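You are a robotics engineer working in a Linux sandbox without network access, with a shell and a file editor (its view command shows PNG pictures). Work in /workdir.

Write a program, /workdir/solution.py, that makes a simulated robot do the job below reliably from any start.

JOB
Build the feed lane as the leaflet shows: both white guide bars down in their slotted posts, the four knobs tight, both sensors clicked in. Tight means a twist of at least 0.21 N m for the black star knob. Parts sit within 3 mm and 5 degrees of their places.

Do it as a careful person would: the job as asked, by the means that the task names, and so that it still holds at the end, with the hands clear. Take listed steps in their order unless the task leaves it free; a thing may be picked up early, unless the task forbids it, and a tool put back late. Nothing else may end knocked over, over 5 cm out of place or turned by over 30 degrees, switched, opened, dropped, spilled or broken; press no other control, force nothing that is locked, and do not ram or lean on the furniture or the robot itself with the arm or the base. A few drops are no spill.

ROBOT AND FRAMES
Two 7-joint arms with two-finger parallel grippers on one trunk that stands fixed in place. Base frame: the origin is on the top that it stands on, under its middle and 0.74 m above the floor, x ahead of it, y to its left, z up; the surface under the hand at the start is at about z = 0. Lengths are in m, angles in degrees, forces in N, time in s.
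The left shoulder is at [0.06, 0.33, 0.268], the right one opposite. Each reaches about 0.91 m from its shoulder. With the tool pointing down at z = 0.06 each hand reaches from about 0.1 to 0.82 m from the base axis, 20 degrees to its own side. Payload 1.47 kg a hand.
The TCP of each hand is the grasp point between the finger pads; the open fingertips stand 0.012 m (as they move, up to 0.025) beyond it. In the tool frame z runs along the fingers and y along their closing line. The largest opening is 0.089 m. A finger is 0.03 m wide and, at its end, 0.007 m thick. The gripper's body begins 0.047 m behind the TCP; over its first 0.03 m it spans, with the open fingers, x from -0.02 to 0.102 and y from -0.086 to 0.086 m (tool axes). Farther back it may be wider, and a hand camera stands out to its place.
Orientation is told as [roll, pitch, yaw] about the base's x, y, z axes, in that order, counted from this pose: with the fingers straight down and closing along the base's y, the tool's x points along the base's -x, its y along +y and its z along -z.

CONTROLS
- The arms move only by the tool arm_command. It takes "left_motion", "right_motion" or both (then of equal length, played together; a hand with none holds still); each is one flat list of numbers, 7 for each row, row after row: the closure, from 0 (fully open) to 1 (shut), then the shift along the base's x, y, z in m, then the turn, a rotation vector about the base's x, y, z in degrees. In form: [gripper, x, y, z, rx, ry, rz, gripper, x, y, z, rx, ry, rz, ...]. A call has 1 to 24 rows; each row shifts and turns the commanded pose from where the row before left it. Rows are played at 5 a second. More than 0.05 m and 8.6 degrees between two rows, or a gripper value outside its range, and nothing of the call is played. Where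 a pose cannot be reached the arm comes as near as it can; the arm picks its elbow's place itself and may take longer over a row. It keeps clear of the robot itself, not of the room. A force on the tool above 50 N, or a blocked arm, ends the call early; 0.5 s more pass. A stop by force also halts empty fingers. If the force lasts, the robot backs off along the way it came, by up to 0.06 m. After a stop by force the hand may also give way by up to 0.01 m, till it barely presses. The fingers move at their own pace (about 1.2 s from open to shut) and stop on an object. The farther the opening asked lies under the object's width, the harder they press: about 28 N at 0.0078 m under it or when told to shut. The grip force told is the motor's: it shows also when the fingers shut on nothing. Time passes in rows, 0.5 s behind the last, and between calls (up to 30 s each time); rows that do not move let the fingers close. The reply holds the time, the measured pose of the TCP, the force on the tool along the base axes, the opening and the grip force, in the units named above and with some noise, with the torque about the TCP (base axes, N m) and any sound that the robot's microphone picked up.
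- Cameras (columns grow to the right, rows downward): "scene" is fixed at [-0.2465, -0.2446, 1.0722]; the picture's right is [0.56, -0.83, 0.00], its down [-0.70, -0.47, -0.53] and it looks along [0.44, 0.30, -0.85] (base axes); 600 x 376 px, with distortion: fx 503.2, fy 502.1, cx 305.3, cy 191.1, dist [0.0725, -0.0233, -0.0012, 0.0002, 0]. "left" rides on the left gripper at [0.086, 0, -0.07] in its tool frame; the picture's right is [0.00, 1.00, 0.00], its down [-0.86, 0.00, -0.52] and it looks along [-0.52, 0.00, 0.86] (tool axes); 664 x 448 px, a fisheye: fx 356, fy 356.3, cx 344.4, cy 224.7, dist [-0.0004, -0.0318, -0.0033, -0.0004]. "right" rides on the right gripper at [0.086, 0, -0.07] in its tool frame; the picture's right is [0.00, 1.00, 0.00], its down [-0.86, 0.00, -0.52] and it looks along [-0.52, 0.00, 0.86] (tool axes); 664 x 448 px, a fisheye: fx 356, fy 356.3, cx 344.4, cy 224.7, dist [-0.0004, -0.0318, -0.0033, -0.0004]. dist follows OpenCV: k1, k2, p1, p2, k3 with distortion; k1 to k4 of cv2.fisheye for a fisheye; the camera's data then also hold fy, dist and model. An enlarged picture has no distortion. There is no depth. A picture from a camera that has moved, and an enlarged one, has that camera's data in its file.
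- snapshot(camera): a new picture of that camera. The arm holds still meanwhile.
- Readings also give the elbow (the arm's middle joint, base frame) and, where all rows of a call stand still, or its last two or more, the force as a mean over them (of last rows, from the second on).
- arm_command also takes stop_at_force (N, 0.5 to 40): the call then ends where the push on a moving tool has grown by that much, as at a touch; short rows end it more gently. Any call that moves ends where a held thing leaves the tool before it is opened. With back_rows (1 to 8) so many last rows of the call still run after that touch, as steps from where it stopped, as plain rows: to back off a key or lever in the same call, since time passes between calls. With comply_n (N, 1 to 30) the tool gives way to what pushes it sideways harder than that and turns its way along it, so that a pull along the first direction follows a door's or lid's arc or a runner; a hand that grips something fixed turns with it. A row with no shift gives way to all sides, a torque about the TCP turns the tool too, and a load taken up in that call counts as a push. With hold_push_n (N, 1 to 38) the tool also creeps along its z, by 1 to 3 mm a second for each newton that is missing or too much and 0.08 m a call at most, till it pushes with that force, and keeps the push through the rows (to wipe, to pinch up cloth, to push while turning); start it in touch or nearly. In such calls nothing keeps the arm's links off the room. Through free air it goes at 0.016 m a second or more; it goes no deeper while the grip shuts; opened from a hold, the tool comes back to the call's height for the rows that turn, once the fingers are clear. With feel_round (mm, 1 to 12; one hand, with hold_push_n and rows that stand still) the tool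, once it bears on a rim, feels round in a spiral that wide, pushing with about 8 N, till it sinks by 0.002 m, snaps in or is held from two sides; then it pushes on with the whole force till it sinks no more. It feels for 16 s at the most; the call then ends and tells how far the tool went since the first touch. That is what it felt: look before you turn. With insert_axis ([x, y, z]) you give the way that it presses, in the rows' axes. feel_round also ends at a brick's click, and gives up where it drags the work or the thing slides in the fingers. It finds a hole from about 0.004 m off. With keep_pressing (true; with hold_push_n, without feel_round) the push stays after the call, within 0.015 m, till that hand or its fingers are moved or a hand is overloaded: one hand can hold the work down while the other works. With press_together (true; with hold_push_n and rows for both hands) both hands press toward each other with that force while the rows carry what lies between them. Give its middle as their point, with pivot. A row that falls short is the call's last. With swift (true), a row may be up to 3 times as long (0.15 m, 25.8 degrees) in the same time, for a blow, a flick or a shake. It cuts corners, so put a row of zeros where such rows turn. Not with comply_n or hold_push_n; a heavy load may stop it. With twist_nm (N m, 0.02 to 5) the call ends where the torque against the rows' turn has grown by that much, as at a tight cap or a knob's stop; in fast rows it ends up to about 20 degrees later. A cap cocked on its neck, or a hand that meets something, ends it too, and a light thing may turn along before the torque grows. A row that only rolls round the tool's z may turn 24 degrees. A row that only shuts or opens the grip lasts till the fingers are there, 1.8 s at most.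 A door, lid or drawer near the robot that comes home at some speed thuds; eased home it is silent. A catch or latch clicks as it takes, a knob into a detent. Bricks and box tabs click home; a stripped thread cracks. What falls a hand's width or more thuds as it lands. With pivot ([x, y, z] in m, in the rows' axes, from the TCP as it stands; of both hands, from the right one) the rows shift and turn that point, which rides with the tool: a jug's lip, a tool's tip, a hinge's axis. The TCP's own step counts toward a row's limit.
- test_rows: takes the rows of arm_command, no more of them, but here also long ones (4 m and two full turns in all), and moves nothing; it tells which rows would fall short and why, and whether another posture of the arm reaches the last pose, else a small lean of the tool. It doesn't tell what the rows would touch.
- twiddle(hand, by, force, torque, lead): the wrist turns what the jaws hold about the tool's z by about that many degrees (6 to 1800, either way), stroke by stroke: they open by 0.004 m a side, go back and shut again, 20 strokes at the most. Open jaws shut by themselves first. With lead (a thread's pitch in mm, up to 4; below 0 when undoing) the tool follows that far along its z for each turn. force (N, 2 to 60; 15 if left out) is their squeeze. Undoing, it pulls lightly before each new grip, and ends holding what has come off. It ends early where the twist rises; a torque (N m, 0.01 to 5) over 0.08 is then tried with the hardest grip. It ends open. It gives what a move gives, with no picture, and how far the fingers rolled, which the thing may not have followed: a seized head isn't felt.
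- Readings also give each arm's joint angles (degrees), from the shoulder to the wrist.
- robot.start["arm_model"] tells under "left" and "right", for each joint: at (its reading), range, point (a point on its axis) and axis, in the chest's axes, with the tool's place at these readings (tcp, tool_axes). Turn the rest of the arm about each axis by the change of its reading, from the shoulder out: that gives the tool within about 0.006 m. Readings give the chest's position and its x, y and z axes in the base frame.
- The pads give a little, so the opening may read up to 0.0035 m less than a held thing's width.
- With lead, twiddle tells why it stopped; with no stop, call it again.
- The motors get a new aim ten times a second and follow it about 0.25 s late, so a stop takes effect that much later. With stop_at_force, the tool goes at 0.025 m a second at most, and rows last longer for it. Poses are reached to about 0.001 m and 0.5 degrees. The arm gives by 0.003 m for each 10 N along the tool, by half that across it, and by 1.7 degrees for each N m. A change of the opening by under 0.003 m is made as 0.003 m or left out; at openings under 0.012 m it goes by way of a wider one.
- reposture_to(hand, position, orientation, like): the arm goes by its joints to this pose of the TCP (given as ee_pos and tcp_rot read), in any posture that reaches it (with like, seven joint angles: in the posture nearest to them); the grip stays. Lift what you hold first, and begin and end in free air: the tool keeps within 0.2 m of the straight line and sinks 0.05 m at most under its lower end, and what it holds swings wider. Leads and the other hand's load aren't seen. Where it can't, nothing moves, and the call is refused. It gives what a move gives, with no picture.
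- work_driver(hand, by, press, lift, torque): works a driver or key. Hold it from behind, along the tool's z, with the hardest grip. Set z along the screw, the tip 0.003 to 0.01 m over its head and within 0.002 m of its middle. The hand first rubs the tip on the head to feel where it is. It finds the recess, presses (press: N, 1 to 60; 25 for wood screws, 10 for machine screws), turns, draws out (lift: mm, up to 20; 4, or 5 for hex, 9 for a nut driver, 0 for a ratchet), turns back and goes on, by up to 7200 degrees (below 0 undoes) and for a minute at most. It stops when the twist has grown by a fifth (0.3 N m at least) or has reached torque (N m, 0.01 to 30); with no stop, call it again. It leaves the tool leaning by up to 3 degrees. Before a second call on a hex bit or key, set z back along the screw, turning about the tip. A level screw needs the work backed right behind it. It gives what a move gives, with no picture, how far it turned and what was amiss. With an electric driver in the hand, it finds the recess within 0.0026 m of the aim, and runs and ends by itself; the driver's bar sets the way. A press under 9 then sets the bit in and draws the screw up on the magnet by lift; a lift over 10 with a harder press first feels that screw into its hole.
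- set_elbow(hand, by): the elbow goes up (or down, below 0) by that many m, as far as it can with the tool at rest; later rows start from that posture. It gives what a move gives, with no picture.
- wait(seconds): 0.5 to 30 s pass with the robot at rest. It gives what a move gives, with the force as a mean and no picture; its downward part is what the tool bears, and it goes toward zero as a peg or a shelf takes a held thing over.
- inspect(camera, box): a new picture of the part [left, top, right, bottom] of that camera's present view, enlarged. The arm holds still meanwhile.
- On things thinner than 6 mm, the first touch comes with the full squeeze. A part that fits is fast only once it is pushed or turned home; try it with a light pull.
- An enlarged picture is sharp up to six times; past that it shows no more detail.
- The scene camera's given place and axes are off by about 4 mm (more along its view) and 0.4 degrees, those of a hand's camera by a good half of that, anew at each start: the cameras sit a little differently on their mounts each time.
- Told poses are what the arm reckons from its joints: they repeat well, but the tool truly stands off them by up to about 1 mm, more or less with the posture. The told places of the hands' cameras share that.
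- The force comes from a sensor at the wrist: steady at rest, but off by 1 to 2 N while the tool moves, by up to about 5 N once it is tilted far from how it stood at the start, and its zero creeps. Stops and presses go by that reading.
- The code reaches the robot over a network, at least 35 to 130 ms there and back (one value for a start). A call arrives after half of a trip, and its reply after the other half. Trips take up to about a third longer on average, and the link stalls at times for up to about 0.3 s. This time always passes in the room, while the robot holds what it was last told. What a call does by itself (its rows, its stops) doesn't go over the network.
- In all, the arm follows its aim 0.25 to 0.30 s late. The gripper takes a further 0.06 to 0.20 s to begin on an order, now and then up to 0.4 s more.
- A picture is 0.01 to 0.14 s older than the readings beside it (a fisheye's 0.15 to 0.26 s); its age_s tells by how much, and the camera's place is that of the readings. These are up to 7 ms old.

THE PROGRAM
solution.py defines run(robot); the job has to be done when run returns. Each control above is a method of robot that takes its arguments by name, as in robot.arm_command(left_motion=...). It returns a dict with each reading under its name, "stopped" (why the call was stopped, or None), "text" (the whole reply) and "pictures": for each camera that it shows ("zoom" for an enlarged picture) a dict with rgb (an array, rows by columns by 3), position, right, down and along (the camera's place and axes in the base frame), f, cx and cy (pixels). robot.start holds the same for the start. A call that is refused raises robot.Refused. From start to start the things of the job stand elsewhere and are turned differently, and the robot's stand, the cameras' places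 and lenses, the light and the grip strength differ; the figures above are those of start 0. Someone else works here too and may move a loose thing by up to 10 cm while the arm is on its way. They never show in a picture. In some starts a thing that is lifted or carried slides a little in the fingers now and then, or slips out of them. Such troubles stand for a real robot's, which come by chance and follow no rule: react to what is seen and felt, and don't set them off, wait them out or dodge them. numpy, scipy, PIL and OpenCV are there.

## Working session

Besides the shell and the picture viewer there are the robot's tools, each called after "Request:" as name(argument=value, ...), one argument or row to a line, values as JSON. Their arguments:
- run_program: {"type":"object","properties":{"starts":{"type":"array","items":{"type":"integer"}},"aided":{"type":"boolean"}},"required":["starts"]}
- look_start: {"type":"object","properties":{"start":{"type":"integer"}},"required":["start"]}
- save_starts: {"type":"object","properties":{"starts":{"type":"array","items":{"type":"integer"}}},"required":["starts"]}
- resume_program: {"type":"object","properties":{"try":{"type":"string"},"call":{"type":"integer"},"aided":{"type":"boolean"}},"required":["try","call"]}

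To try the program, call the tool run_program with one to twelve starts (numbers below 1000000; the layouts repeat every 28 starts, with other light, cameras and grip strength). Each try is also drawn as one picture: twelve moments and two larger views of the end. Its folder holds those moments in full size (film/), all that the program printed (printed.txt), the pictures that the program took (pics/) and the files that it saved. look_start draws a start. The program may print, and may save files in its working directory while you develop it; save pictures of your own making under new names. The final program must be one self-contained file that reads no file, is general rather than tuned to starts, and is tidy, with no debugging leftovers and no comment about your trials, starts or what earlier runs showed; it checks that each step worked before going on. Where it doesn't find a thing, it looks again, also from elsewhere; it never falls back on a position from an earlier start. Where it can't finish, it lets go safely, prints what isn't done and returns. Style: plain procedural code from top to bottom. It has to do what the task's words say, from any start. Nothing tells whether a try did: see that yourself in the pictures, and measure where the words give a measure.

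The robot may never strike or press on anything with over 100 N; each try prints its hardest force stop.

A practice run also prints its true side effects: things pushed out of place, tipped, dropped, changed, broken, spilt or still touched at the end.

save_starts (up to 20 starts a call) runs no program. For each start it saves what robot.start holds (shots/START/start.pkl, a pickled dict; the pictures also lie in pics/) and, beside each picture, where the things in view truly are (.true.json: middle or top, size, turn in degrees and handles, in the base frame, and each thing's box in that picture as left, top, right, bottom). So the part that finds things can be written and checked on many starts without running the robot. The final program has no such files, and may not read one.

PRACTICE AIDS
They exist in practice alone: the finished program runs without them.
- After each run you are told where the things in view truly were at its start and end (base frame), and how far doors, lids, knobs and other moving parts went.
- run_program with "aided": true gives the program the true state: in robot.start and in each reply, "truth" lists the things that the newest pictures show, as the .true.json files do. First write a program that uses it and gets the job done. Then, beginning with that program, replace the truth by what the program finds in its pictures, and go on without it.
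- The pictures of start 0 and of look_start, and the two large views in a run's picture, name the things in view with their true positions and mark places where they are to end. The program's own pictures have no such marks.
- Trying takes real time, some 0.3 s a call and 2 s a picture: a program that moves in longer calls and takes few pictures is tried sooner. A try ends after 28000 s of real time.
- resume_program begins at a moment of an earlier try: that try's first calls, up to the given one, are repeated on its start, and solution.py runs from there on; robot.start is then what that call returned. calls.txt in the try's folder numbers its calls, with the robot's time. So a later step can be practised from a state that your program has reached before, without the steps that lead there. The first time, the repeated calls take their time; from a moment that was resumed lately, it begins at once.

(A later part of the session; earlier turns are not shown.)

Request:
run_program(
  starts=[130,131,132,133,134,135,136,137,138,139,140,141],
)

```text
start 130: the program ran to its end; ended at 2108 s after 920 calls; force stops 0; side effects: none; picture: runs/033_start130/film.png
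truly, at the start (base frame, m): green slide strip middle [0.125, -0.146, 0.008], turned 114.0 degrees; white guide bar middle [0.355, -0.004, 0.05], turned 3.0 degrees; blue bridge middle [0.451, 0.067, 0.006], turned -95.0 degrees; green slide strip middle [0.418, -0.258, 0.008], turned -96.0 degrees; white guide bar middle [0.35, -0.505, 0.05], turned 0.0 degrees; blue bridge middle [0.633, -0.579, 0.006], turned 135.0 degrees; slotted post middle [0.419, 0.141, 0.052], turned 3.0 degrees; slotted post middle [0.214, 0.106, 0.052], turned -24.0 degrees; slotted post middle [0.251, -0.565, 0.052], turned 161.0 degrees; slotted post middle [0.067, -0.523, 0.052], turned -53.0 degrees; red stop block middle [0.414, -0.093, 0.028], turned 14.0 degrees; orange sensor middle [0.201, -0.635, 0.013], turned -105.0 degrees; orange sensor middle [0.401, -0.559, 0.013], turned 35.0 degrees; black star knob middle [0.034, -0.089, 0.012], turned 7.0 degrees; black star knob middle [0.34, 0.095, 0.012], turned -153.0 degrees; black star knob middle [0.434, -0.691, 0.012], turned 36.0 degrees
truly, at the end (base frame, m): green slide strip middle [0.305, -0.251, 0.019], turned -90.0 degrees; white guide bar middle [0.337, -0.249, 0.066], turned 90.0 degrees; blue bridge middle [0.285, -0.083, 0.122], turned -90.0 degrees; green slide strip middle [0.265, -0.251, 0.019], turned -90.0 degrees; white guide bar middle [0.234, -0.249, 0.066], turned -90.0 degrees; blue bridge middle [0.286, -0.416, 0.122], turned 90.0 degrees; slotted post middle [0.337, -0.091, 0.063], turned 91.0 degrees; slotted post middle [0.233, -0.09, 0.063], turned 90.0 degrees; slotted post middle [0.233, -0.409, 0.063], turned -91.0 degrees; slotted post middle [0.337, -0.409, 0.063], turned -90.0 degrees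; red stop block middle [0.286, -0.415, 0.039], turned 90.0 degrees; orange sensor middle [0.286, -0.416, 0.131], turned 102.0 degrees; orange sensor middle [0.285, -0.083, 0.131], turned 93.0 degrees; black star knob middle [0.233, -0.084, 0.14], turned 64.0 degrees; black star knob middle [0.337, -0.084, 0.14], turned 172.0 degrees; black star knob middle [0.233, -0.416, 0.14], turned 20.0 degrees
148 s: The right hand takes the strip at [ 0.418 -0.259  0.008].
195 s: The strip is on its seat.
195 s: The left hand takes the strip at [ 0.125 -0.145  0.008].
355 s: Trouble: the strip does not go in.
385 s: The left hand takes the strip at [0.355 0.275 0.008].
427 s: The strip is on its seat.
427 s: The right hand takes the block at [ 0.413 -0.093  0.027].
486 s: The block is on its seat.
486 s: The right hand takes the post at [ 0.25  -0.564  0.052].
552 s: The post is on its seat.
552 s: The right hand takes the post at [ 0.067 -0.523  0.052].
599 s: The post is on its seat.
599 s: The right hand takes the post at [0.214 0.107 0.052].
656 s: The post is on its seat.
656 s: The left hand takes the post at [0.419 0.142 0.052].
736 s: The post is on its seat.
736 s: The right hand takes the bar at [ 0.349 -0.504  0.049].
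791 s: Trouble: the arm did not take the planned posture.
811 s: The right hand takes the bar at [ 0.4   -0.235  0.049].
852 s: The bar is on its seat.
852 s: The right hand takes the bar at [ 0.355 -0.003  0.049].
893 s: The bar is on its seat.
893 s: The right hand takes the bridge at [ 0.632 -0.578  0.006].
933 s: The bridge is on its seat.
933 s: The right hand takes the bridge at [0.451 0.067 0.006].
972 s: The bridge is on its seat.
972 s: The right hand takes the knob at [ 0.433 -0.691  0.012].
1015 s: The knob is on its seat.
1298 s: The right hand takes the knob at [ 0.328 -0.6    0.012].
1330 s: The knob is on its seat.
1503 s: The left hand takes the knob at [0.34  0.096 0.012].
1539 s: The knob is on its seat.
1724 s: The left hand takes the knob at [ 0.032 -0.088  0.012].
1770 s: The right hand takes the knob at [0.295 0.035 0.012].
1806 s: The knob is on its seat.
1983 s: The right hand takes the sensor at [ 0.201 -0.635  0.013].
2039 s: The sensor is on its seat.
2049 s: The right hand takes the sensor at [ 0.401 -0.559  0.013].
2091 s: The sensor is on its seat.
The feed lane is built.

start 131: the program ran to its end; ended at 495 s after 328 calls; force stops 0; side effects: none; picture: runs/033_start131/film.png
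truly, at the start (base frame, m): green slide strip middle [0.384, 0.177, 0.008], turned -88.0 degrees; white guide bar middle [0.298, 0.389, 0.05], turned 4.0 degrees; blue bridge middle [0.486, 0.454, 0.006], turned -88.0 degrees; green slide strip middle [0.44, 0.223, 0.008], turned -83.0 degrees; white guide bar middle [0.321, -0.103, 0.05], turned 4.0 degrees; blue bridge middle [0.418, -0.174, 0.006], turned -95.0 degrees; slotted post middle [0.374, 0.583, 0.052], turned 10.0 degrees; slotted post middle [0.247, 0.453, 0.052], turned -149.0 degrees; slotted post middle [0.352, -0.257, 0.052], turned 166.0 degrees; slotted post middle [0.578, -0.129, 0.052], turned 64.0 degrees; red stop block middle [0.499, 0.541, 0.028], turned 105.0 degrees; orange sensor middle [0.445, 0.065, 0.013], turned 11.0 degrees; orange sensor middle [0.407, -0.335, 0.013], turned 165.0 degrees; black star knob middle [0.277, 0.636, 0.012], turned -133.0 degrees; black star knob middle [0.157, 0.612, 0.012], turned -146.0 degrees; black star knob middle [0.2, -0.321, 0.012], turned 0.0 degrees
truly, at the end (base frame, m): green slide strip middle [0.387, 0.122, 0.008], turned -88.0 degrees; white guide bar middle [0.309, 0.51, 0.05], turned 0.0 degrees; blue bridge middle [0.486, 0.454, 0.006], turned -88.0 degrees; green slide strip middle [0.305, 0.15, 0.019], turned -90.0 degrees; white guide bar middle [0.145, 0.06, 0.05], turned 90.0 degrees; blue bridge middle [0.418, -0.174, 0.006], turned -95.0 degrees; slotted post middle [0.374, 0.583, 0.052], turned 10.0 degrees; slotted post middle [0.247, 0.453, 0.052], turned -149.0 degrees; slotted post middle [0.352, -0.257, 0.052], turned 166.0 degrees; slotted post middle [0.578, -0.129, 0.052], turned 64.0 degrees; red stop block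 middle [0.499, 0.541, 0.028], turned 105.0 degrees; orange sensor middle [0.25, -0.208, 0.013], turned 101.0 degrees; orange sensor middle [0.407, -0.335, 0.013], turned 165.0 degrees; black star knob middle [0.277, 0.636, 0.012], turned -133.0 degrees; black star knob middle [0.157, 0.612, 0.012], turned -146.0 degrees; black star knob middle [0.2, -0.321, 0.012], turned 0.0 degrees
122 s: The left hand takes the strip at [0.44  0.22  0.008].
161 s: The strip is on its seat.
161 s: The left hand pushes the strip at [0.384 0.174 0.008].
198 s: The left hand pushes the strip at [0.385 0.15  0.007].
236 s: The left hand takes the sensor at [0.445 0.064 0.013].
295 s: The right hand takes the bar at [ 0.32  -0.107  0.049].
349 s: The left hand takes the bar at [0.299 0.387 0.049].
412 s: Trouble: no strip can be reached.
424 s: Trouble: no strip can be reached.
431 s: Trouble: no strip can be reached.
438 s: Trouble: no strip can be reached.
445 s: Trouble: no strip can be reached.
452 s: Trouble: no strip can be reached.
460 s: Trouble: no strip can be reached.
467 s: Trouble: no strip can be reached.
474 s: Trouble: no strip can be reached.
482 s: Trouble: no strip can be reached.
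488 s: Stopped: not every strip could be fitted.
Not fitted: 1 of 2 strips, 1 of 1 blocks, 4 of 4 posts, 2 of 2 bars, 2 of 2 bridges, 4 of 4 knobs, 2 of 2 sensors.

start 132: the program ran to its end; ended at 1675 s after 743 calls; force stops 0; side effects: none; picture: runs/033_start132/film.png
truly, at the start (base frame, m): green slide strip middle [0.394, -0.022, 0.008], turned -88.0 degrees; white guide bar middle [0.394, 0.266, 0.05], turned 4.0 degrees; blue bridge middle [0.566, 0.391, 0.006], turned 100.0 degrees; green slide strip middle [0.462, 0.033, 0.008], turned -79.0 degrees; white guide bar middle [0.371, -0.243, 0.05], turned -1.0 degrees; blue bridge middle [0.44, -0.439, 0.006], turned -78.0 degrees; slotted post middle [0.44, 0.202, 0.052], turned -41.0 degrees; slotted post middle [0.331, 0.337, 0.052], turned -168.0 degrees; slotted post middle [0.417, -0.291, 0.052], turned 179.0 degrees; slotted post middle [0.176, -0.059, 0.052], turned -34.0 degrees; red stop block middle [0.177, 0.156, 0.028], turned -151.0 degrees; orange sensor middle [0.056, -0.121, 0.013], turned -83.0 degrees; orange sensor middle [0.146, -0.18, 0.013], turned -38.0 degrees; black star knob middle [0.289, 0.456, 0.012], turned 152.0 degrees; black star knob middle [0.201, 0.271, 0.012], turned 28.0 degrees; black star knob middle [0.294, -0.346, 0.012], turned -57.0 degrees
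truly, at the end (base frame, m): green slide strip middle [0.305, 0.0, 0.019], turned -90.0 degrees; white guide bar middle [0.233, 0.001, 0.066], turned 90.0 degrees; blue bridge middle [0.286, 0.166, 0.122], turned 90.0 degrees; green slide strip middle [0.265, 0.0, 0.019], turned -90.0 degrees; white guide bar middle [0.337, 0.001, 0.066], turned -90.0 degrees; blue bridge middle [0.285, -0.165, 0.122], turned -90.0 degrees; slotted post middle [0.337, 0.159, 0.063], turned 90.0 degrees; slotted post middle [0.233, 0.159, 0.063], turned 90.0 degrees; slotted post middle [0.337, -0.159, 0.063], turned -90.0 degrees; slotted post middle [0.233, -0.159, 0.063], turned -90.0 degrees; red stop block middle [0.285, -0.165, 0.039], turned -90.0 degrees; orange sensor middle [0.285, -0.165, 0.131], turned 103.0 degrees; orange sensor middle [0.286, 0.166, 0.131], turned -167.0 degrees; black star knob middle [0.233, 0.166, 0.14], turned 128.0 degrees; black star knob middle [0.337, 0.166, 0.14], turned 3.0 degrees; black star knob middle [0.233, -0.166, 0.14], turned -84.0 degrees
100 s: The right hand takes the strip at [ 0.393 -0.023  0.008].
144 s: The strip is on its seat.
144 s: The right hand takes the strip at [0.46  0.033 0.008].
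182 s: The strip is on its seat.
182 s: The right hand takes the block at [0.176 0.156 0.027].
226 s: The block is on its seat.
226 s: The right hand takes the post at [ 0.414 -0.289  0.053].
284 s: The post is on its seat.
284 s: The left hand takes the post at [ 0.175 -0.058  0.052].
338 s: The post is on its seat.
338 s: The left hand takes the post at [0.439 0.201 0.053].
384 s: The post is on its seat.
384 s: The left hand takes the post at [0.33  0.337 0.052].
448 s: The post is on its seat.
448 s: The right hand takes the bar at [ 0.372 -0.243  0.049].
502 s: The bar is on its seat.
502 s: The left hand takes the bar at [0.393 0.266 0.049].
546 s: The bar is on its seat.
546 s: The right hand takes the bridge at [ 0.436 -0.438  0.006].
592 s: The bridge is on its seat.
592 s: The left hand takes the bridge at [0.566 0.389 0.006].
624 s: The bridge is on its seat.
624 s: The right hand takes the knob at [ 0.311 -0.451  0.012].
655 s: The knob is on its seat.
818 s: The right hand takes the knob at [ 0.293 -0.346  0.012].
862 s: The knob is on its seat.
1021 s: The right hand takes the knob at [0.2   0.269 0.012].
1062 s: The knob is on its seat.
1236 s: The left hand takes the knob at [0.288 0.455 0.012].
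1280 s: The knob is on its seat.
1445 s: The left hand takes the sensor at [ 0.147 -0.18   0.013].
1498 s: The right hand takes the sensor at [ 0.445 -0.059  0.013].
1555 s: The sensor is on its seat.
1566 s: The left hand takes the sensor at [ 0.055 -0.12   0.013].
1609 s: The right hand takes the sensor at [ 0.445 -0.059  0.013].
1661 s: The sensor is on its seat.
The feed lane is built.

start 133: the program ran to its end; ended at 1959 s after 904 calls; force stops 0; side effects: none; picture: runs/033_start133/film.png
truly, at the start (base frame, m): green slide strip middle [0.403, 0.223, 0.008], turned -89.0 degrees; white guide bar middle [0.321, 0.398, 0.05], turned 1.0 degrees; blue bridge middle [0.326, 0.593, 0.006], turned -120.0 degrees; green slide strip middle [0.471, 0.233, 0.008], turned -93.0 degrees; white guide bar middle [0.36, -0.096, 0.05], turned -2.0 degrees; blue bridge middle [0.473, -0.283, 0.006], turned -164.0 degrees; slotted post middle [0.074, 0.212, 0.052], turned 115.0 degrees; slotted post middle [0.374, 0.477, 0.052], turned -155.0 degrees; slotted post middle [0.051, -0.103, 0.052], turned 69.0 degrees; slotted post middle [0.241, -0.339, 0.052], turned -53.0 degrees; red stop block middle [0.535, 0.526, 0.028], turned -170.0 degrees; orange sensor middle [0.147, -0.157, 0.013], turned 165.0 degrees; orange sensor middle [0.323, -0.182, 0.013], turned 172.0 degrees; black star knob middle [0.535, 0.607, 0.012], turned 1.0 degrees; black star knob middle [0.497, 0.459, 0.012], turned -116.0 degrees; black star knob middle [0.145, 0.095, 0.012], turned 147.0 degrees
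truly, at the end (base frame, m): green slide strip middle [0.265, 0.15, 0.019], turned -90.0 degrees; white guide bar middle [0.337, 0.15, 0.066], turned 90.0 degrees; blue bridge middle [0.285, 0.317, 0.122], turned -90.0 degrees; green slide strip middle [0.305, 0.15, 0.019], turned -90.0 degrees; white guide bar middle [0.233, 0.149, 0.066], turned -90.0 degrees; blue bridge middle [0.286, -0.015, 0.122], turned -90.0 degrees; slotted post middle [0.233, 0.309, 0.063], turned 90.0 degrees; slotted post middle [0.337, 0.309, 0.063], turned 89.0 degrees; slotted post middle [0.337, -0.009, 0.063], turned -90.0 degrees; slotted post middle [0.233, -0.009, 0.063], turned -90.0 degrees; red stop block middle [0.286, -0.015, 0.039], turned -90.0 degrees; orange sensor middle [0.285, 0.317, 0.131], turned -103.0 degrees; orange sensor middle [0.286, -0.015, 0.131], turned 88.0 degrees; black star knob middle [0.337, 0.316, 0.14], turned -26.0 degrees; black star knob middle [0.233, 0.316, 0.14], turned -137.0 degrees; black star knob middle [0.337, -0.016, 0.14], turned 128.0 degrees
245 s: The left hand takes the strip at [0.403 0.222 0.008].
288 s: The strip is on its seat.
288 s: The left hand takes the strip at [0.471 0.232 0.008].
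326 s: The strip is on its seat.
326 s: The left hand takes the block at [0.535 0.525 0.027].
371 s: The block is on its seat.
371 s: The right hand takes the post at [ 0.242 -0.338  0.053].
438 s: The post is on its seat.
438 s: The left hand takes the post at [ 0.051 -0.103  0.053].
500 s: The post is on its seat.
500 s: The right hand takes the post at [0.074 0.211 0.052].
568 s: The post is on its seat.
568 s: The left hand takes the post at [0.374 0.476 0.053].
628 s: The post is on its seat.
656 s: The right hand takes the bar at [ 0.359 -0.096  0.049].
698 s: The bar is on its seat.
698 s: The left hand takes the bar at [0.321 0.398 0.049].
746 s: The bar is on its seat.
746 s: The right hand takes the bridge at [ 0.473 -0.283  0.006].
784 s: The bridge is on its seat.
784 s: The left hand takes the bridge at [0.325 0.592 0.006].
802 s: Trouble: the fingers did not close on the bridge as expected.
820 s: The left hand takes the bridge at [0.36  0.66  0.006].
860 s: The bridge is on its seat.
860 s: The left hand takes the knob at [ 0.256 -0.203  0.012].
903 s: The knob is on its seat.
1080 s: The right hand takes the knob at [0.145 0.096 0.012].
1119 s: The knob is on its seat.
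1287 s: The left hand takes the knob at [0.496 0.458 0.012].
1328 s: The knob is on its seat.
1620 s: The left hand takes the knob at [0.535 0.606 0.012].
1658 s: The knob is on its seat.
1809 s: The left hand takes the sensor at [ 0.323 -0.182  0.013].
1864 s: The sensor is on its seat.
1875 s: The left hand takes the sensor at [ 0.147 -0.157  0.013].
1933 s: The sensor is on its seat.
The feed lane is built.

start 134: the program ran to its end; ended at 1952 s after 896 calls; force stops 0; side effects: none; picture: runs/033_start134/film.png
truly, at the start (base frame, m): green slide strip middle [0.398, 0.195, 0.008], turned -82.0 degrees; white guide bar middle [0.381, 0.409, 0.05], turned 0.0 degrees; blue bridge middle [0.622, 0.472, 0.006], turned 126.0 degrees; green slide strip middle [0.47, 0.184, 0.008], turned 80.0 degrees; white guide bar middle [0.42, -0.107, 0.05], turned 2.0 degrees; blue bridge middle [0.138, -0.199, 0.006], turned 136.0 degrees; slotted post middle [0.3, 0.588, 0.052], turned -145.0 degrees; slotted post middle [0.093, 0.21, 0.052], turned -171.0 degrees; slotted post middle [0.378, -0.291, 0.052], turned 90.0 degrees; slotted post middle [0.072, -0.096, 0.052], turned 175.0 degrees; red stop block middle [0.461, 0.348, 0.028], turned -175.0 degrees; orange sensor middle [0.274, -0.249, 0.013], turned 162.0 degrees; orange sensor middle [0.575, -0.29, 0.013], turned 48.0 degrees; black star knob middle [0.174, 0.527, 0.012], turned 45.0 degrees; black star knob middle [0.406, 0.357, 0.012], turned -159.0 degrees; black star knob middle [0.426, 0.022, 0.012], turned 96.0 degrees
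truly, at the end (base frame, m): green slide strip middle [0.265, 0.149, 0.019], turned -90.0 degrees; white guide bar middle [0.234, 0.149, 0.066], turned 90.0 degrees; blue bridge middle [0.285, 0.316, 0.122], turned 90.0 degrees; green slide strip middle [0.306, 0.15, 0.019], turned 90.0 degrees; white guide bar middle [0.337, 0.151, 0.066], turned 90.0 degrees; blue bridge middle [0.286, -0.017, 0.122], turned 90.0 degrees; slotted post middle [0.233, 0.308, 0.063], turned 90.0 degrees; slotted post middle [0.337, 0.309, 0.063], turned 90.0 degrees; slotted post middle [0.337, -0.009, 0.063], turned -90.0 degrees; slotted post middle [0.233, -0.009, 0.063], turned -90.0 degrees; red stop block middle [0.284, -0.015, 0.039], turned -90.0 degrees; orange sensor middle [0.285, 0.316, 0.131], turned -90.0 degrees; orange sensor middle [0.286, -0.017, 0.131], turned 169.0 degrees; black star knob middle [0.233, 0.316, 0.14], turned 25.0 degrees; black star knob middle [0.337, 0.316, 0.14], turned 168.0 degrees; black star knob middle [0.233, -0.016, 0.14], turned 70.0 degrees
248 s: The left hand takes the strip at [0.471 0.182 0.008].
288 s: The strip is on its seat.
288 s: The left hand takes the strip at [0.399 0.191 0.008].
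325 s: The strip is on its seat.
325 s: The left hand takes the block at [0.462 0.346 0.027].
373 s: The block is on its seat.
373 s: The right hand takes the post at [ 0.376 -0.293  0.052].
433 s: The post is on its seat.
433 s: The left hand takes the post at [ 0.072 -0.095  0.052].
495 s: The post is on its seat.
495 s: The right hand takes the post at [0.093 0.209 0.052].
569 s: The post is on its seat.
569 s: The left hand takes the post at [0.301 0.586 0.053].
653 s: The post is on its seat.
662 s: The right hand takes the bar at [ 0.419 -0.107  0.049].
709 s: The bar is on its seat.
709 s: The left hand takes the bar at [0.383 0.408 0.049].
756 s: The bar is on its seat.
756 s: The left hand takes the bridge at [ 0.137 -0.199  0.006].
804 s: The bridge is on its seat.
804 s: The left hand takes the bridge at [0.623 0.469 0.006].
845 s: The bridge is on its seat.
845 s: The left hand takes the knob at [ 0.202 -0.083  0.012].
880 s: The knob is on its seat.
1050 s: The left hand takes the knob at [0.426 0.02  0.012].
1101 s: The knob is on its seat.
1274 s: The left hand takes the knob at [0.407 0.355 0.012].
1306 s: The knob is on its seat.
1471 s: The left hand takes the knob at [0.174 0.526 0.012].
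1508 s: The knob is on its seat.
1787 s: The left hand takes the sensor at [ 0.274 -0.249  0.013].
1829 s: The sensor is on its seat.
1839 s: The right hand takes the sensor at [ 0.575 -0.29   0.013].
1896 s: The right hand takes the sensor at [ 0.295 -0.135  0.013].
1938 s: The sensor is on its seat.
The feed lane is built.

start 135: the program ran to its end; ended at 1946 s after 848 calls; force stops 0; side effects: none; picture: runs/033_start135/film.png
truly, at the start (base frame, m): green slide strip middle [0.379, 0.176, 0.008], turned -91.0 degrees; white guide bar middle [0.315, 0.414, 0.05], turned -1.0 degrees; blue bridge middle [0.42, 0.506, 0.006], turned -69.0 degrees; green slide strip middle [0.443, 0.148, 0.008], turned -80.0 degrees; white guide bar middle [0.328, -0.101, 0.05], turned 0.0 degrees; blue bridge middle [0.608, -0.225, 0.006], turned -8.0 degrees; slotted post middle [0.172, 0.484, 0.052], turned -3.0 degrees; slotted post middle [0.303, 0.564, 0.052], turned 52.0 degrees; slotted post middle [0.11, 0.132, 0.052], turned -6.0 degrees; slotted post middle [0.394, -0.214, 0.052], turned -94.0 degrees; red stop block middle [0.432, 0.332, 0.028], turned 139.0 degrees; orange sensor middle [0.105, -0.189, 0.013], turned 72.0 degrees; orange sensor middle [0.476, -0.184, 0.013], turned -7.0 degrees; black star knob middle [0.085, 0.19, 0.012], turned 109.0 degrees; black star knob middle [0.413, 0.66, 0.012], turned 16.0 degrees; black star knob middle [0.485, -0.328, 0.012], turned -44.0 degrees
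truly, at the end (base frame, m): green slide strip middle [0.305, 0.15, 0.019], turned -90.0 degrees; white guide bar middle [0.337, 0.151, 0.066], turned -90.0 degrees; blue bridge middle [0.286, 0.316, 0.122], turned -90.0 degrees; green slide strip middle [0.265, 0.15, 0.019], turned -90.0 degrees; white guide bar middle [0.234, 0.152, 0.066], turned 90.0 degrees; blue bridge middle [0.286, -0.015, 0.122], turned -90.0 degrees; slotted post middle [0.234, 0.309, 0.063], turned 90.0 degrees; slotted post middle [0.336, 0.309, 0.063], turned 90.0 degrees; slotted post middle [0.337, -0.009, 0.063], turned -91.0 degrees; slotted post middle [0.233, -0.009, 0.063], turned -90.0 degrees; red stop block middle [0.285, -0.015, 0.039], turned 90.0 degrees; orange sensor middle [0.286, -0.015, 0.131], turned -90.0 degrees; orange sensor middle [0.286, 0.316, 0.131], turned -102.0 degrees; black star knob middle [0.233, 0.316, 0.14], turned 91.0 degrees; black star knob middle [0.337, 0.316, 0.14], turned -10.0 degrees; black star knob middle [0.233, -0.016, 0.14], turned -75.0 degrees
138 s: The left hand takes the strip at [0.444 0.148 0.008].
186 s: The strip is on its seat.
186 s: The left hand pushes the strip at [0.379 0.176 0.008].
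230 s: The left hand takes the strip at [0.379 0.251 0.008].
276 s: The left hand takes the strip at [0.445 0.151 0.008].
314 s: The strip is on its seat.
314 s: The left hand takes the block at [0.432 0.332 0.027].
356 s: The block is on its seat.
356 s: The right hand takes the post at [ 0.396 -0.215  0.052].
422 s: The post is on its seat.
422 s: The right hand takes the post at [0.111 0.131 0.052].
493 s: The post is on its seat.
493 s: The left hand takes the post at [0.172 0.484 0.052].
563 s: The post is on its seat.
563 s: The left hand takes the post at [0.304 0.563 0.052].
628 s: The post is on its seat.
628 s: The right hand takes the bar at [ 0.327 -0.101  0.049].
688 s: The bar is on its seat.
688 s: The left hand takes the bar at [0.315 0.414 0.049].
736 s: The bar is on its seat.
736 s: The right hand takes the bridge at [ 0.61  -0.225  0.006].
779 s: The bridge is on its seat.
779 s: The left hand takes the bridge at [0.421 0.505 0.006].
815 s: The bridge is on its seat.
815 s: The right hand takes the knob at [ 0.487 -0.328  0.012].
858 s: The knob is on its seat.
1020 s: The left hand takes the knob at [ 0.217 -0.189  0.012].
1068 s: The knob is on its seat.
1252 s: The right hand takes the knob at [0.085 0.19  0.012].
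1304 s: The knob is on its seat.
1602 s: The left hand takes the knob at [0.413 0.659 0.012].
1638 s: The knob is on its seat.
1804 s: The right hand takes the sensor at [ 0.106 -0.188  0.013].
1851 s: The sensor is on its seat.
1862 s: The right hand takes the sensor at [ 0.477 -0.183  0.013].
1923 s: The sensor is on its seat.
The feed lane is built.

start 136: the program ran to its end; ended at 1845 s after 848 calls; force stops 0; side effects: none; picture: runs/033_start136/film.png
truly, at the start (base frame, m): green slide strip middle [0.389, -0.056, 0.008], turned -84.0 degrees; white guide bar middle [0.274, 0.213, 0.05], turned -6.0 degrees; blue bridge middle [0.496, 0.308, 0.006], turned 100.0 degrees; green slide strip middle [0.469, -0.059, 0.008], turned -93.0 degrees; white guide bar middle [0.377, -0.315, 0.05], turned 0.0 degrees; blue bridge middle [0.315, -0.395, 0.006], turned -103.0 degrees; slotted post middle [0.118, 0.118, 0.052], turned 18.0 degrees; slotted post middle [0.275, 0.353, 0.052], turned 112.0 degrees; slotted post middle [0.065, -0.155, 0.052], turned 75.0 degrees; slotted post middle [0.177, -0.175, 0.052], turned -159.0 degrees; red stop block middle [0.41, 0.153, 0.028], turned -87.0 degrees; orange sensor middle [0.267, -0.56, 0.013], turned 34.0 degrees; orange sensor middle [0.378, -0.236, 0.027], turned -28.0 degrees; black star knob middle [0.429, 0.414, 0.012], turned -101.0 degrees; black star knob middle [0.357, 0.36, 0.012], turned -63.0 degrees; black star knob middle [0.169, -0.476, 0.012], turned -97.0 degrees
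truly, at the end (base frame, m): green slide strip middle [0.305, -0.049, 0.019], turned -90.0 degrees; white guide bar middle [0.338, -0.051, 0.066], turned -90.0 degrees; blue bridge middle [0.284, 0.116, 0.122], turned 90.0 degrees; green slide strip middle [0.265, -0.05, 0.019], turned -90.0 degrees; white guide bar middle [0.234, -0.05, 0.066], turned 90.0 degrees; blue bridge middle [0.285, -0.216, 0.122], turned -90.0 degrees; slotted post middle [0.233, 0.108, 0.063], turned 90.0 degrees; slotted post middle [0.337, 0.109, 0.063], turned 90.0 degrees; slotted post middle [0.337, -0.209, 0.063], turned -91.0 degrees; slotted post middle [0.233, -0.209, 0.063], turned -91.0 degrees; red stop block middle [0.285, -0.215, 0.039], turned 90.0 degrees; orange sensor middle [0.285, -0.216, 0.131], turned -84.0 degrees; orange sensor middle [0.284, 0.116, 0.131], turned -29.0 degrees; black star knob middle [0.337, 0.116, 0.14], turned -131.0 degrees; black star knob middle [0.233, 0.116, 0.14], turned -88.0 degrees; black star knob middle [0.337, -0.216, 0.14], turned -109.0 degrees
135 s: The right hand takes the strip at [ 0.469 -0.062  0.008].
179 s: The strip is on its seat.
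179 s: The right hand takes the strip at [ 0.389 -0.058  0.008].
214 s: Trouble: the strip does not sit right.
218 s: The right hand takes the strip at [ 0.306 -0.052  0.021].
221 s: Trouble: there is no room round the strip.
224 s: The right hand takes the strip at [ 0.307 -0.052  0.017].
260 s: The left hand takes the strip at [ 0.445 -0.02   0.008].
300 s: The strip is on its seat.
300 s: The right hand takes the block at [0.411 0.151 0.027].
343 s: The block is on its seat.
343 s: The left hand takes the post at [ 0.176 -0.176  0.052].
420 s: The post is on its seat.
420 s: The left hand takes the post at [ 0.064 -0.155  0.052].
480 s: The post is on its seat.
480 s: The right hand takes the post at [0.119 0.118 0.052].
536 s: The post is on its seat.
536 s: The left hand takes the post at [0.275 0.35  0.052].
584 s: The post is on its seat.
584 s: The right hand takes the bar at [ 0.376 -0.316  0.049].
627 s: The bar is on its seat.
627 s: The left hand takes the bar at [0.276 0.212 0.049].
674 s: The bar is on its seat.
674 s: The right hand takes the bridge at [ 0.314 -0.394  0.006].
710 s: The bridge is on its seat.
710 s: The left hand takes the bridge at [0.497 0.305 0.006].
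719 s: Trouble: the bridge is not where it was seen.
736 s: The left hand takes the bridge at [0.421 0.246 0.005].
788 s: The bridge is on its seat.
788 s: The right hand takes the knob at [ 0.168 -0.475  0.012].
839 s: The right hand takes the knob at [ 0.445 -0.065  0.012].
872 s: The knob is on its seat.
1047 s: The left hand takes the knob at [0.358 0.358 0.012].
1080 s: The knob is on its seat.
1241 s: The left hand takes the knob at [0.429 0.413 0.012].
1274 s: The knob is on its seat.
1448 s: The right hand takes the knob at [ 0.158 -0.388  0.012].
1494 s: The right hand takes the knob at [ 0.445 -0.065  0.012].
1537 s: The knob is on its seat.
1716 s: The right hand takes the sensor at [ 0.268 -0.561  0.013].
1771 s: The sensor is on its seat.
1782 s: The right hand takes the sensor at [ 0.379 -0.236  0.027].
1825 s: The sensor is on its seat.
The feed lane is built.

start 137: the program ran to its end; ended at 2104 s after 982 calls; force stops 0; side effects: none; picture: runs/033_start137/film.png
truly, at the start (base frame, m): green slide strip middle [0.353, -0.199, 0.008], turned -83.0 degrees; white guide bar middle [0.217, 0.059, 0.05], turned 9.0 degrees; blue bridge middle [0.417, 0.18, 0.006], turned 53.0 degrees; green slide strip middle [0.417, -0.222, 0.008], turned -97.0 degrees; white guide bar middle [0.327, -0.455, 0.05], turned -4.0 degrees; blue bridge middle [0.461, -0.652, 0.006], turned 163.0 degrees; slotted post middle [0.024, 0.104, 0.052], turned -45.0 degrees; slotted post middle [0.111, 0.148, 0.052], turned 87.0 degrees; slotted post middle [0.116, -0.241, 0.052], turned -85.0 degrees; slotted post middle [0.075, -0.484, 0.052], turned -180.0 degrees; red stop block middle [0.128, -0.107, 0.028], turned 147.0 degrees; orange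 sensor middle [0.203, -0.545, 0.013], turned 88.0 degrees; orange sensor middle [0.313, -0.529, 0.013], turned -75.0 degrees; black star knob middle [0.254, 0.16, 0.012], turned 99.0 degrees; black star knob middle [0.333, -0.009, 0.012], turned -69.0 degrees; black star knob middle [0.252, -0.558, 0.012], turned -93.0 degrees
truly, at the end (base frame, m): green slide strip middle [0.255, -0.199, 0.019], turned 90.0 degrees; white guide bar middle [0.287, -0.199, 0.066], turned 90.0 degrees; blue bridge middle [0.236, -0.035, 0.122], turned 90.0 degrees; green slide strip middle [0.216, -0.2, 0.019], turned -90.0 degrees; white guide bar middle [0.183, -0.202, 0.066], turned 90.0 degrees; blue bridge middle [0.235, -0.366, 0.122], turned 90.0 degrees; slotted post middle [0.183, -0.041, 0.063], turned 91.0 degrees; slotted post middle [0.288, -0.041, 0.063], turned 90.0 degrees; slotted post middle [0.287, -0.359, 0.063], turned -91.0 degrees; slotted post middle [0.183, -0.36, 0.063], turned -90.0 degrees; red stop block middle [0.235, -0.364, 0.039], turned -90.0 degrees; orange sensor middle [0.236, -0.035, 0.131], turned 12.0 degrees; orange sensor middle [0.235, -0.366, 0.131], turned 83.0 degrees; black star knob middle [0.287, -0.034, 0.14], turned 75.0 degrees; black star knob middle [0.183, -0.034, 0.14], turned -96.0 degrees; black star knob middle [0.287, -0.366, 0.14], turned -121.0 degrees
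216 s: The left hand takes the strip at [ 0.416 -0.22   0.008].
260 s: The strip is on its seat.
260 s: The right hand takes the strip at [ 0.353 -0.198  0.008].
313 s: The strip is on its seat.
313 s: The left hand takes the block at [ 0.127 -0.108  0.027].
366 s: The block is on its seat.
366 s: The right hand takes the post at [ 0.075 -0.484  0.052].
485 s: The post is on its seat.
485 s: The right hand takes the post at [ 0.116 -0.241  0.052].
538 s: The post is on its seat.
538 s: The right hand takes the post at [0.023 0.104 0.053].
588 s: The post is on its seat.
588 s: The right hand takes the post at [0.11  0.148 0.053].
640 s: The post is on its seat.
640 s: The right hand takes the bar at [ 0.326 -0.454  0.049].
693 s: The bar is on its seat.
693 s: The right hand takes the bar at [0.215 0.058 0.049].
739 s: The bar is on its seat.
739 s: The right hand takes the bridge at [ 0.461 -0.65   0.006].
760 s: Trouble: stopped in row 4 (right hand): the held thing left the tool; the commanded pose is now the measured one.
777 s: The right hand takes the bridge at [ 0.463 -0.651  0.006].
820 s: The bridge is on its seat.
820 s: The left hand takes the bridge at [0.416 0.181 0.006].
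867 s: The bridge is on its seat.
867 s: The right hand takes the knob at [ 0.244 -0.731  0.012].
910 s: The knob is on its seat.
1182 s: The right hand takes the knob at [ 0.252 -0.557  0.012].
1214 s: The knob is on its seat.
1388 s: The right hand takes the knob at [0.253 0.159 0.012].
1429 s: The knob is on its seat.
1595 s: The left hand takes the knob at [ 0.334 -0.009  0.012].
1635 s: The left hand takes the knob at [0.385 0.055 0.012].
1670 s: The knob is on its seat.
1841 s: The right hand takes the sensor at [ 0.313 -0.528  0.013].
1863 s: Trouble: stopped in row 5 (right hand): the held thing left the tool; the commanded pose is now the measured one.
1874 s: The right hand takes the sensor at [ 0.32  -0.546  0.013].
1915 s: The sensor is on its seat.
1927 s: The right hand takes the sensor at [ 0.204 -0.545  0.013].
1972 s: The left hand takes the sensor at [0.385 0.055 0.013].
2087 s: The sensor is on its seat.
The feed lane is built.

start 138: the program ran to its end; ended at 1894 s after 787 calls; force stops 0; side effects: none; picture: runs/033_start138/film.png
truly, at the start (base frame, m): green slide strip middle [0.406, 0.047, 0.008], turned -92.0 degrees; white guide bar middle [0.344, 0.297, 0.05], turned -4.0 degrees; blue bridge middle [0.357, 0.484, 0.006], turned -149.0 degrees; green slide strip middle [0.457, 0.025, 0.008], turned -88.0 degrees; white guide bar middle [0.349, -0.188, 0.05], turned -3.0 degrees; blue bridge middle [0.543, -0.305, 0.006], turned 11.0 degrees; slotted post middle [0.097, 0.198, 0.052], turned 30.0 degrees; slotted post middle [0.337, 0.362, 0.052], turned 93.0 degrees; slotted post middle [0.081, -0.203, 0.052], turned 96.0 degrees; slotted post middle [0.218, -0.475, 0.052], turned -65.0 degrees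; red stop block middle [0.442, 0.21, 0.028], turned -56.0 degrees; orange sensor middle [0.096, -0.135, 0.013], turned 161.0 degrees; orange sensor middle [0.181, -0.016, 0.013], turned -74.0 degrees; black star knob middle [0.468, 0.371, 0.012], turned 176.0 degrees; black star knob middle [0.59, 0.418, 0.012], turned 22.0 degrees; black star knob middle [0.43, -0.259, 0.012], turned 149.0 degrees
truly, at the end (base frame, m): green slide strip middle [0.305, 0.05, 0.019], turned -90.0 degrees; white guide bar middle [0.337, 0.049, 0.066], turned -90.0 degrees; blue bridge middle [0.285, 0.215, 0.122], turned -90.0 degrees; green slide strip middle [0.265, 0.05, 0.019], turned -90.0 degrees; white guide bar middle [0.233, 0.052, 0.066], turned -90.0 degrees; blue bridge middle [0.286, -0.116, 0.122], turned 90.0 degrees; slotted post middle [0.233, 0.209, 0.063], turned 90.0 degrees; slotted post middle [0.337, 0.209, 0.063], turned 91.0 degrees; slotted post middle [0.337, -0.109, 0.063], turned -91.0 degrees; slotted post middle [0.233, -0.109, 0.063], turned -90.0 degrees; red stop block middle [0.285, -0.115, 0.039], turned -90.0 degrees; orange sensor middle [0.286, -0.116, 0.131], turned 149.0 degrees; orange sensor middle [0.285, 0.215, 0.131], turned -103.0 degrees; black star knob middle [0.233, 0.216, 0.14], turned 149.0 degrees; black star knob middle [0.337, 0.216, 0.14], turned -18.0 degrees; black star knob middle [0.337, -0.116, 0.14], turned 127.0 degrees
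144 s: The left hand takes the strip at [0.456 0.027 0.008].
185 s: The strip is on its seat.
185 s: The left hand takes the strip at [0.407 0.047 0.008].
225 s: The strip is on its seat.
225 s: The left hand takes the block at [0.442 0.21  0.027].
264 s: The block is on its seat.
264 s: The right hand takes the post at [ 0.218 -0.475  0.052].
386 s: The post is on its seat.
386 s: The left hand takes the post at [ 0.08  -0.201  0.052].
456 s: The post is on its seat.
456 s: The left hand takes the post at [0.097 0.198 0.053].
504 s: The post is on its seat.
504 s: The left hand takes the post at [0.337 0.362 0.052].
573 s: The post is on its seat.
573 s: The right hand takes the bar at [ 0.35  -0.187  0.049].
629 s: The bar is on its seat.
629 s: The left hand takes the bar at [0.346 0.297 0.049].
682 s: The bar is on its seat.
682 s: The right hand takes the bridge at [ 0.541 -0.305  0.006].
719 s: The bridge is on its seat.
719 s: The left hand takes the bridge at [0.358 0.483 0.006].
764 s: The bridge is on its seat.
764 s: The left hand takes the knob at [ 0.247 -0.261  0.012].
804 s: The knob is on its seat.
970 s: The right hand takes the knob at [ 0.43  -0.259  0.012].
1006 s: The knob is on its seat.
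1183 s: The left hand takes the knob at [0.469 0.371 0.012].
1227 s: The knob is on its seat.
1408 s: The left hand takes the knob at [0.591 0.417 0.012].
1444 s: The knob is on its seat.
1608 s: The left hand takes the sensor at [ 0.096 -0.135  0.013].
1668 s: The left hand takes the sensor at [ 0.445 -0.04   0.013].
1724 s: The sensor is on its seat.
1735 s: The left hand takes the sensor at [ 0.181 -0.016  0.013].
1757 s: Trouble: there is no room round the sensor.
1761 s: The right hand takes the sensor at [ 0.181 -0.015  0.013].
1820 s: The left hand takes the sensor at [0.445 0.065 0.013].
1879 s: The sensor is on its seat.
The feed lane is built.

start 139: the program ran to its end; ended at 2063 s after 929 calls; force stops 0; side effects: none; picture: runs/033_start139/film.png
truly, at the start (base frame, m): green slide strip middle [0.392, 0.138, 0.008], turned -86.0 degrees; white guide bar middle [0.347, 0.39, 0.05], turned 3.0 degrees; blue bridge middle [0.393, 0.649, 0.006], turned 90.0 degrees; green slide strip middle [0.456, 0.133, 0.008], turned -81.0 degrees; white guide bar middle [0.353, -0.114, 0.05], turned 7.0 degrees; blue bridge middle [0.076, -0.142, 0.006], turned -146.0 degrees; slotted post middle [0.49, 0.535, 0.052], turned 49.0 degrees; slotted post middle [0.085, 0.17, 0.052], turned 56.0 degrees; slotted post middle [0.264, -0.292, 0.052], turned 82.0 degrees; slotted post middle [0.487, -0.321, 0.052], turned 102.0 degrees; red stop block middle [0.161, 0.517, 0.028], turned -122.0 degrees; orange sensor middle [0.161, 0.19, 0.013], turned -158.0 degrees; orange sensor middle [0.557, -0.137, 0.013], turned 94.0 degrees; black star knob middle [0.407, 0.481, 0.012], turned -29.0 degrees; black star knob middle [0.14, 0.42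, 0.012], turned 114.0 degrees; black star knob middle [0.481, -0.25, 0.012], turned -176.0 degrees
truly, at the end (base frame, m): green slide strip middle [0.265, 0.15, 0.019], turned -90.0 degrees; white guide bar middle [0.234, 0.15, 0.066], turned -90.0 degrees; blue bridge middle [0.286, 0.316, 0.122], turned 90.0 degrees; green slide strip middle [0.305, 0.149, 0.019], turned -90.0 degrees; white guide bar middle [0.337, 0.148, 0.066], turned 90.0 degrees; blue bridge middle [0.286, -0.016, 0.122], turned -90.0 degrees; slotted post middle [0.233, 0.309, 0.063], turned 91.0 degrees; slotted post middle [0.337, 0.309, 0.063], turned 90.0 degrees; slotted post middle [0.233, -0.009, 0.063], turned -90.0 degrees; slotted post middle [0.337, -0.01, 0.063], turned -90.0 degrees; red stop block middle [0.285, -0.016, 0.039], turned -90.0 degrees; orange sensor middle [0.286, 0.316, 0.131], turned 105.0 degrees; orange sensor middle [0.286, -0.016, 0.131], turned 101.0 degrees; black star knob middle [0.233, 0.316, 0.14], turned -50.0 degrees; black star knob middle [0.337, 0.316, 0.14], turned 9.0 degrees; black star knob middle [0.337, -0.016, 0.14], turned 155.0 degrees
121 s: The left hand takes the strip at [0.457 0.131 0.008].
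162 s: The strip is on its seat.
162 s: The left hand takes the strip at [0.393 0.136 0.008].
200 s: The strip is on its seat.
200 s: The left hand takes the block at [0.162 0.515 0.027].
247 s: The block is on its seat.
247 s: The right hand takes the post at [ 0.488 -0.322  0.052].
347 s: The post is on its seat.
347 s: The right hand takes the post at [ 0.265 -0.293  0.053].
395 s: The post is on its seat.
395 s: The left hand takes the post at [0.087 0.168 0.052].
450 s: The post is on its seat.
450 s: The left hand takes the post at [0.492 0.533 0.052].
509 s: The post is on its seat.
509 s: The left hand takes the bar at [ 0.354 -0.114  0.049].
560 s: The bar is on its seat.
560 s: The left hand takes the bar at [0.348 0.389 0.049].
578 s: Trouble: stopped in row 5 (left hand): the held thing left the tool; the commanded pose is now the measured one.
596 s: The left hand takes the bar at [0.346 0.389 0.049].
641 s: The bar is on its seat.
641 s: The left hand takes the bridge at [ 0.079 -0.142  0.006].
692 s: The bridge is on its seat.
692 s: The left hand takes the bridge at [0.395 0.646 0.006].
732 s: The bridge is on its seat.
732 s: The right hand takes the knob at [ 0.483 -0.25   0.012].
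780 s: The knob is on its seat.
951 s: The right hand takes the knob at [ 0.42  -0.19   0.012].
986 s: The knob is on its seat.
1147 s: The left hand takes the knob at [0.408 0.479 0.012].
1193 s: The knob is on its seat.
1473 s: The left hand takes the knob at [0.141 0.419 0.012].
1491 s: Trouble: the fingers did not close on the knob as expected.
1504 s: The left hand takes the knob at [0.082 0.47  0.012].
1528 s: Trouble: stopped in row 5 (left hand): the held thing left the tool; the commanded pose is now the measured one.
1540 s: The left hand takes the knob at [0.081 0.495 0.014].
1616 s: The left hand takes the knob at [ 0.296 -0.137  0.012].
1660 s: The knob is on its seat.
1830 s: The left hand takes the sensor at [0.162 0.19  0.013].
1887 s: The sensor is on its seat.
1898 s: The right hand takes the sensor at [ 0.557 -0.136  0.013].
1939 s: The left hand takes the sensor at [ 0.295 -0.135  0.013].
2030 s: The sensor is on its seat.
The feed lane is built.

start 140: the program ran to its end; ended at 1373 s after 865 calls; force stops 2, the hardest at 53 N; side effects: none; picture: runs/033_start140/film.png
truly, at the start (base frame, m): green slide strip middle [0.367, 0.18, 0.008], turned -90.0 degrees; white guide bar middle [0.233, 0.433, 0.05], turned 2.0 degrees; blue bridge middle [0.428, 0.612, 0.006], turned 104.0 degrees; green slide strip middle [0.417, 0.207, 0.008], turned -85.0 degrees; white guide bar middle [0.269, -0.054, 0.05], turned -8.0 degrees; blue bridge middle [0.494, -0.204, 0.006], turned 174.0 degrees; slotted post middle [0.113, 0.492, 0.052], turned -124.0 degrees; slotted post middle [0.395, 0.532, 0.052], turned -27.0 degrees; slotted post middle [0.264, -0.287, 0.052], turned -108.0 degrees; slotted post middle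 [0.123, 0.104, 0.052], turned -118.0 degrees; red stop block middle [0.293, 0.515, 0.028], turned 156.0 degrees; orange sensor middle [0.098, -0.124, 0.013], turned -19.0 degrees; orange sensor middle [0.369, -0.177, 0.013], turned -68.0 degrees; black star knob middle [0.015, 0.475, 0.012], turned 2.0 degrees; black star knob middle [0.216, 0.593, 0.012], turned -121.0 degrees; black star knob middle [0.093, 0.027, 0.012], turned 155.0 degrees
truly, at the end (base frame, m): green slide strip middle [0.215, 0.201, 0.019], turned -90.0 degrees; white guide bar middle [0.183, 0.202, 0.066], turned -90.0 degrees; blue bridge middle [0.428, 0.612, 0.006], turned 104.0 degrees; green slide strip middle [0.255, 0.201, 0.019], turned -90.0 degrees; white guide bar middle [0.273, -0.043, 0.022], turned -7.0 degrees; blue bridge middle [0.494, -0.204, 0.006], turned 174.0 degrees; slotted post middle [0.183, 0.36, 0.063], turned 90.0 degrees; slotted post middle [0.287, 0.359, 0.063], turned 90.0 degrees; slotted post middle [0.287, 0.041, 0.063], turned -89.0 degrees; slotted post middle [0.183, 0.041, 0.063], turned -91.0 degrees; red stop block middle [0.235, 0.053, 0.027], turned 90.0 degrees; orange sensor middle [0.098, -0.124, 0.013], turned -19.0 degrees; orange sensor middle [0.369, -0.177, 0.013], turned -68.0 degrees; black star knob middle [0.015, 0.475, 0.012], turned 2.0 degrees; black star knob middle [0.216, 0.593, 0.012], turned -121.0 degrees; black star knob middle [0.385, 0.11, 0.012], turned 45.0 degrees
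174 s: The right hand takes the strip at [0.367 0.178 0.008].
232 s: The strip is on its seat.
232 s: The left hand takes the strip at [0.416 0.204 0.008].
282 s: The strip is on its seat.
282 s: The left hand takes the block at [0.293 0.514 0.027].
321 s: The block is on its seat.
321 s: The right hand takes the bar at [ 0.259 -0.053  0.049].
361 s: Trouble: the bar is not where it was seen.
366 s: The left hand pushes the knob at [0.092 0.027 0.012].
420 s: Trouble: stopped in row 6 (left hand): the force on the tool passed its limit at 53 N (the readings are from after the stop); the commanded pose is now the measured one.
426 s: The left hand pushes the knob at [0.092 0.027 0.012].
463 s: Trouble: the arm fell short of its aim.
469 s: The right hand takes the post at [0.123 0.104 0.052].
543 s: Trouble: stopped in row 6 (right hand): the force on the tool passed its limit at 50 N (the readings are from after the stop); the commanded pose is now the measured one.
568 s: The right hand takes the knob at [0.092 0.027 0.012].
615 s: Trouble: the knob cannot be brought to its place.
618 s: Trouble: the knob cannot be brought to its place.
621 s: Trouble: the knob cannot be brought to its place.
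624 s: Trouble: the knob cannot be brought to its place.
680 s: The right hand takes the post at [ 0.37  -0.31   0.052].
748 s: The post is on its seat.
748 s: The right hand takes the post at [ 0.264 -0.287  0.053].
819 s: The post is on its seat.
819 s: The left hand takes the post at [0.113 0.491 0.052].
893 s: The post is on its seat.
893 s: The left hand takes the post at [0.395 0.53  0.052].
939 s: The post is on its seat.
939 s: The left hand takes the bar at [0.234 0.433 0.049].
992 s: Trouble: the bar does not go in.
1033 s: The left hand takes the bar at [0.13  0.65  0.049].
1072 s: The bar is on its seat.
1367 s: Stopped: no further bar is to be seen.
Not fitted: 1 of 2 bars, 2 of 2 bridges, 4 of 4 knobs, 2 of 2 sensors.

start 141: the program ran to its end; ended at 1984 s after 905 calls; force stops 0; side effects: none; picture: runs/033_start141/film.png
truly, at the start (base frame, m): green slide strip middle [0.4, -0.147, 0.008], turned -96.0 degrees; white guide bar middle [0.369, 0.126, 0.05], turned 8.0 degrees; blue bridge middle [0.387, 0.205, 0.006], turned 83.0 degrees; green slide strip middle [0.478, -0.057, 0.008], turned -97.0 degrees; white guide bar middle [0.426, -0.392, 0.05], turned 0.0 degrees; blue bridge middle [0.513, -0.476, 0.006], turned 121.0 degrees; slotted post middle [0.124, 0.228, 0.052], turned -6.0 degrees; slotted post middle [0.486, 0.337, 0.052], turned 127.0 degrees; slotted post middle [0.029, -0.448, 0.052], turned -156.0 degrees; slotted post middle [0.296, -0.507, 0.052], turned -23.0 degrees; red stop block middle [0.436, 0.276, 0.028], turned -83.0 degrees; orange sensor middle [0.276, -0.591, 0.013], turned 108.0 degrees; orange sensor middle [0.47, -0.308, 0.032], turned 87.0 degrees; black star knob middle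 [0.096, -0.032, 0.012], turned -161.0 degrees; black star knob middle [0.194, 0.207, 0.012], turned -68.0 degrees; black star knob middle [0.174, -0.461, 0.012], turned 167.0 degrees
truly, at the end (base frame, m): green slide strip middle [0.305, -0.15, 0.019], turned -90.0 degrees; white guide bar middle [0.233, -0.151, 0.066], turned 90.0 degrees; blue bridge middle [0.285, 0.015, 0.122], turned 90.0 degrees; green slide strip middle [0.264, -0.15, 0.019], turned 90.0 degrees; white guide bar middle [0.337, -0.149, 0.066], turned -90.0 degrees; blue bridge middle [0.284, -0.316, 0.122], turned 90.0 degrees; slotted post middle [0.337, 0.009, 0.063], turned 90.0 degrees; slotted post middle [0.233, 0.009, 0.063], turned 90.0 degrees; slotted post middle [0.233, -0.309, 0.063], turned -90.0 degrees; slotted post middle [0.337, -0.308, 0.063], turned -90.0 degrees; red stop block middle [0.286, -0.315, 0.039], turned 90.0 degrees; orange sensor middle [0.285, 0.015, 0.131], turned -165.0 degrees; orange sensor middle [0.284, -0.316, 0.131], turned 86.0 degrees; black star knob middle [0.337, 0.016, 0.14], turned -100.0 degrees; black star knob middle [0.233, 0.016, 0.14], turned -102.0 degrees; black star knob middle [0.233, -0.316, 0.14], turned 144.0 degrees
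162 s: The right hand takes the strip at [ 0.399 -0.148  0.008].
202 s: The strip is on its seat.
202 s: The right hand takes the strip at [ 0.477 -0.059  0.008].
251 s: The strip is on its seat.
251 s: The left hand takes the block at [0.436 0.275 0.027].
290 s: The block is on its seat.
290 s: The right hand takes the post at [ 0.297 -0.507  0.052].
364 s: The post is on its seat.
364 s: The right hand takes the post at [ 0.029 -0.449  0.052].
429 s: The post is on its seat.
429 s: The right hand takes the post at [0.124 0.228 0.052].
509 s: The post is on its seat.
509 s: The left hand takes the post at [0.485 0.336 0.052].
583 s: The post is on its seat.
583 s: The right hand takes the bar at [ 0.424 -0.393  0.049].
628 s: The bar is on its seat.
628 s: The left hand takes the bar at [0.367 0.125 0.049].
672 s: The bar is on its seat.
672 s: The right hand takes the bridge at [ 0.512 -0.477  0.006].
685 s: Trouble: the bridge is not where it was seen.
703 s: The right hand takes the bridge at [ 0.463 -0.507  0.006].
744 s: The bridge is on its seat.
744 s: The left hand takes the bridge at [0.387 0.204 0.006].
776 s: The bridge is on its seat.
776 s: The right hand takes the knob at [ 0.385 -0.583  0.012].
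808 s: The knob is on its seat.
976 s: The right hand takes the knob at [ 0.173 -0.462  0.012].
1029 s: The right hand takes the knob at [ 0.445 -0.105  0.012].
1067 s: The knob is on its seat.
1338 s: The right hand takes the knob at [0.194 0.206 0.012].
1375 s: The knob is on its seat.
1536 s: The left hand takes the knob at [ 0.096 -0.033  0.012].
1588 s: The left hand takes the knob at [0.295 0.135 0.012].
1620 s: The knob is on its seat.
1798 s: The right hand takes the sensor at [ 0.276 -0.591  0.013].
1858 s: The right hand takes the sensor at [ 0.47  -0.308  0.032].
1897 s: The sensor is on its seat.
1905 s: The right hand takes the sensor at [ 0.445 -0.105  0.013].
1969 s: The sensor is on its seat.
The feed lane is built.
```

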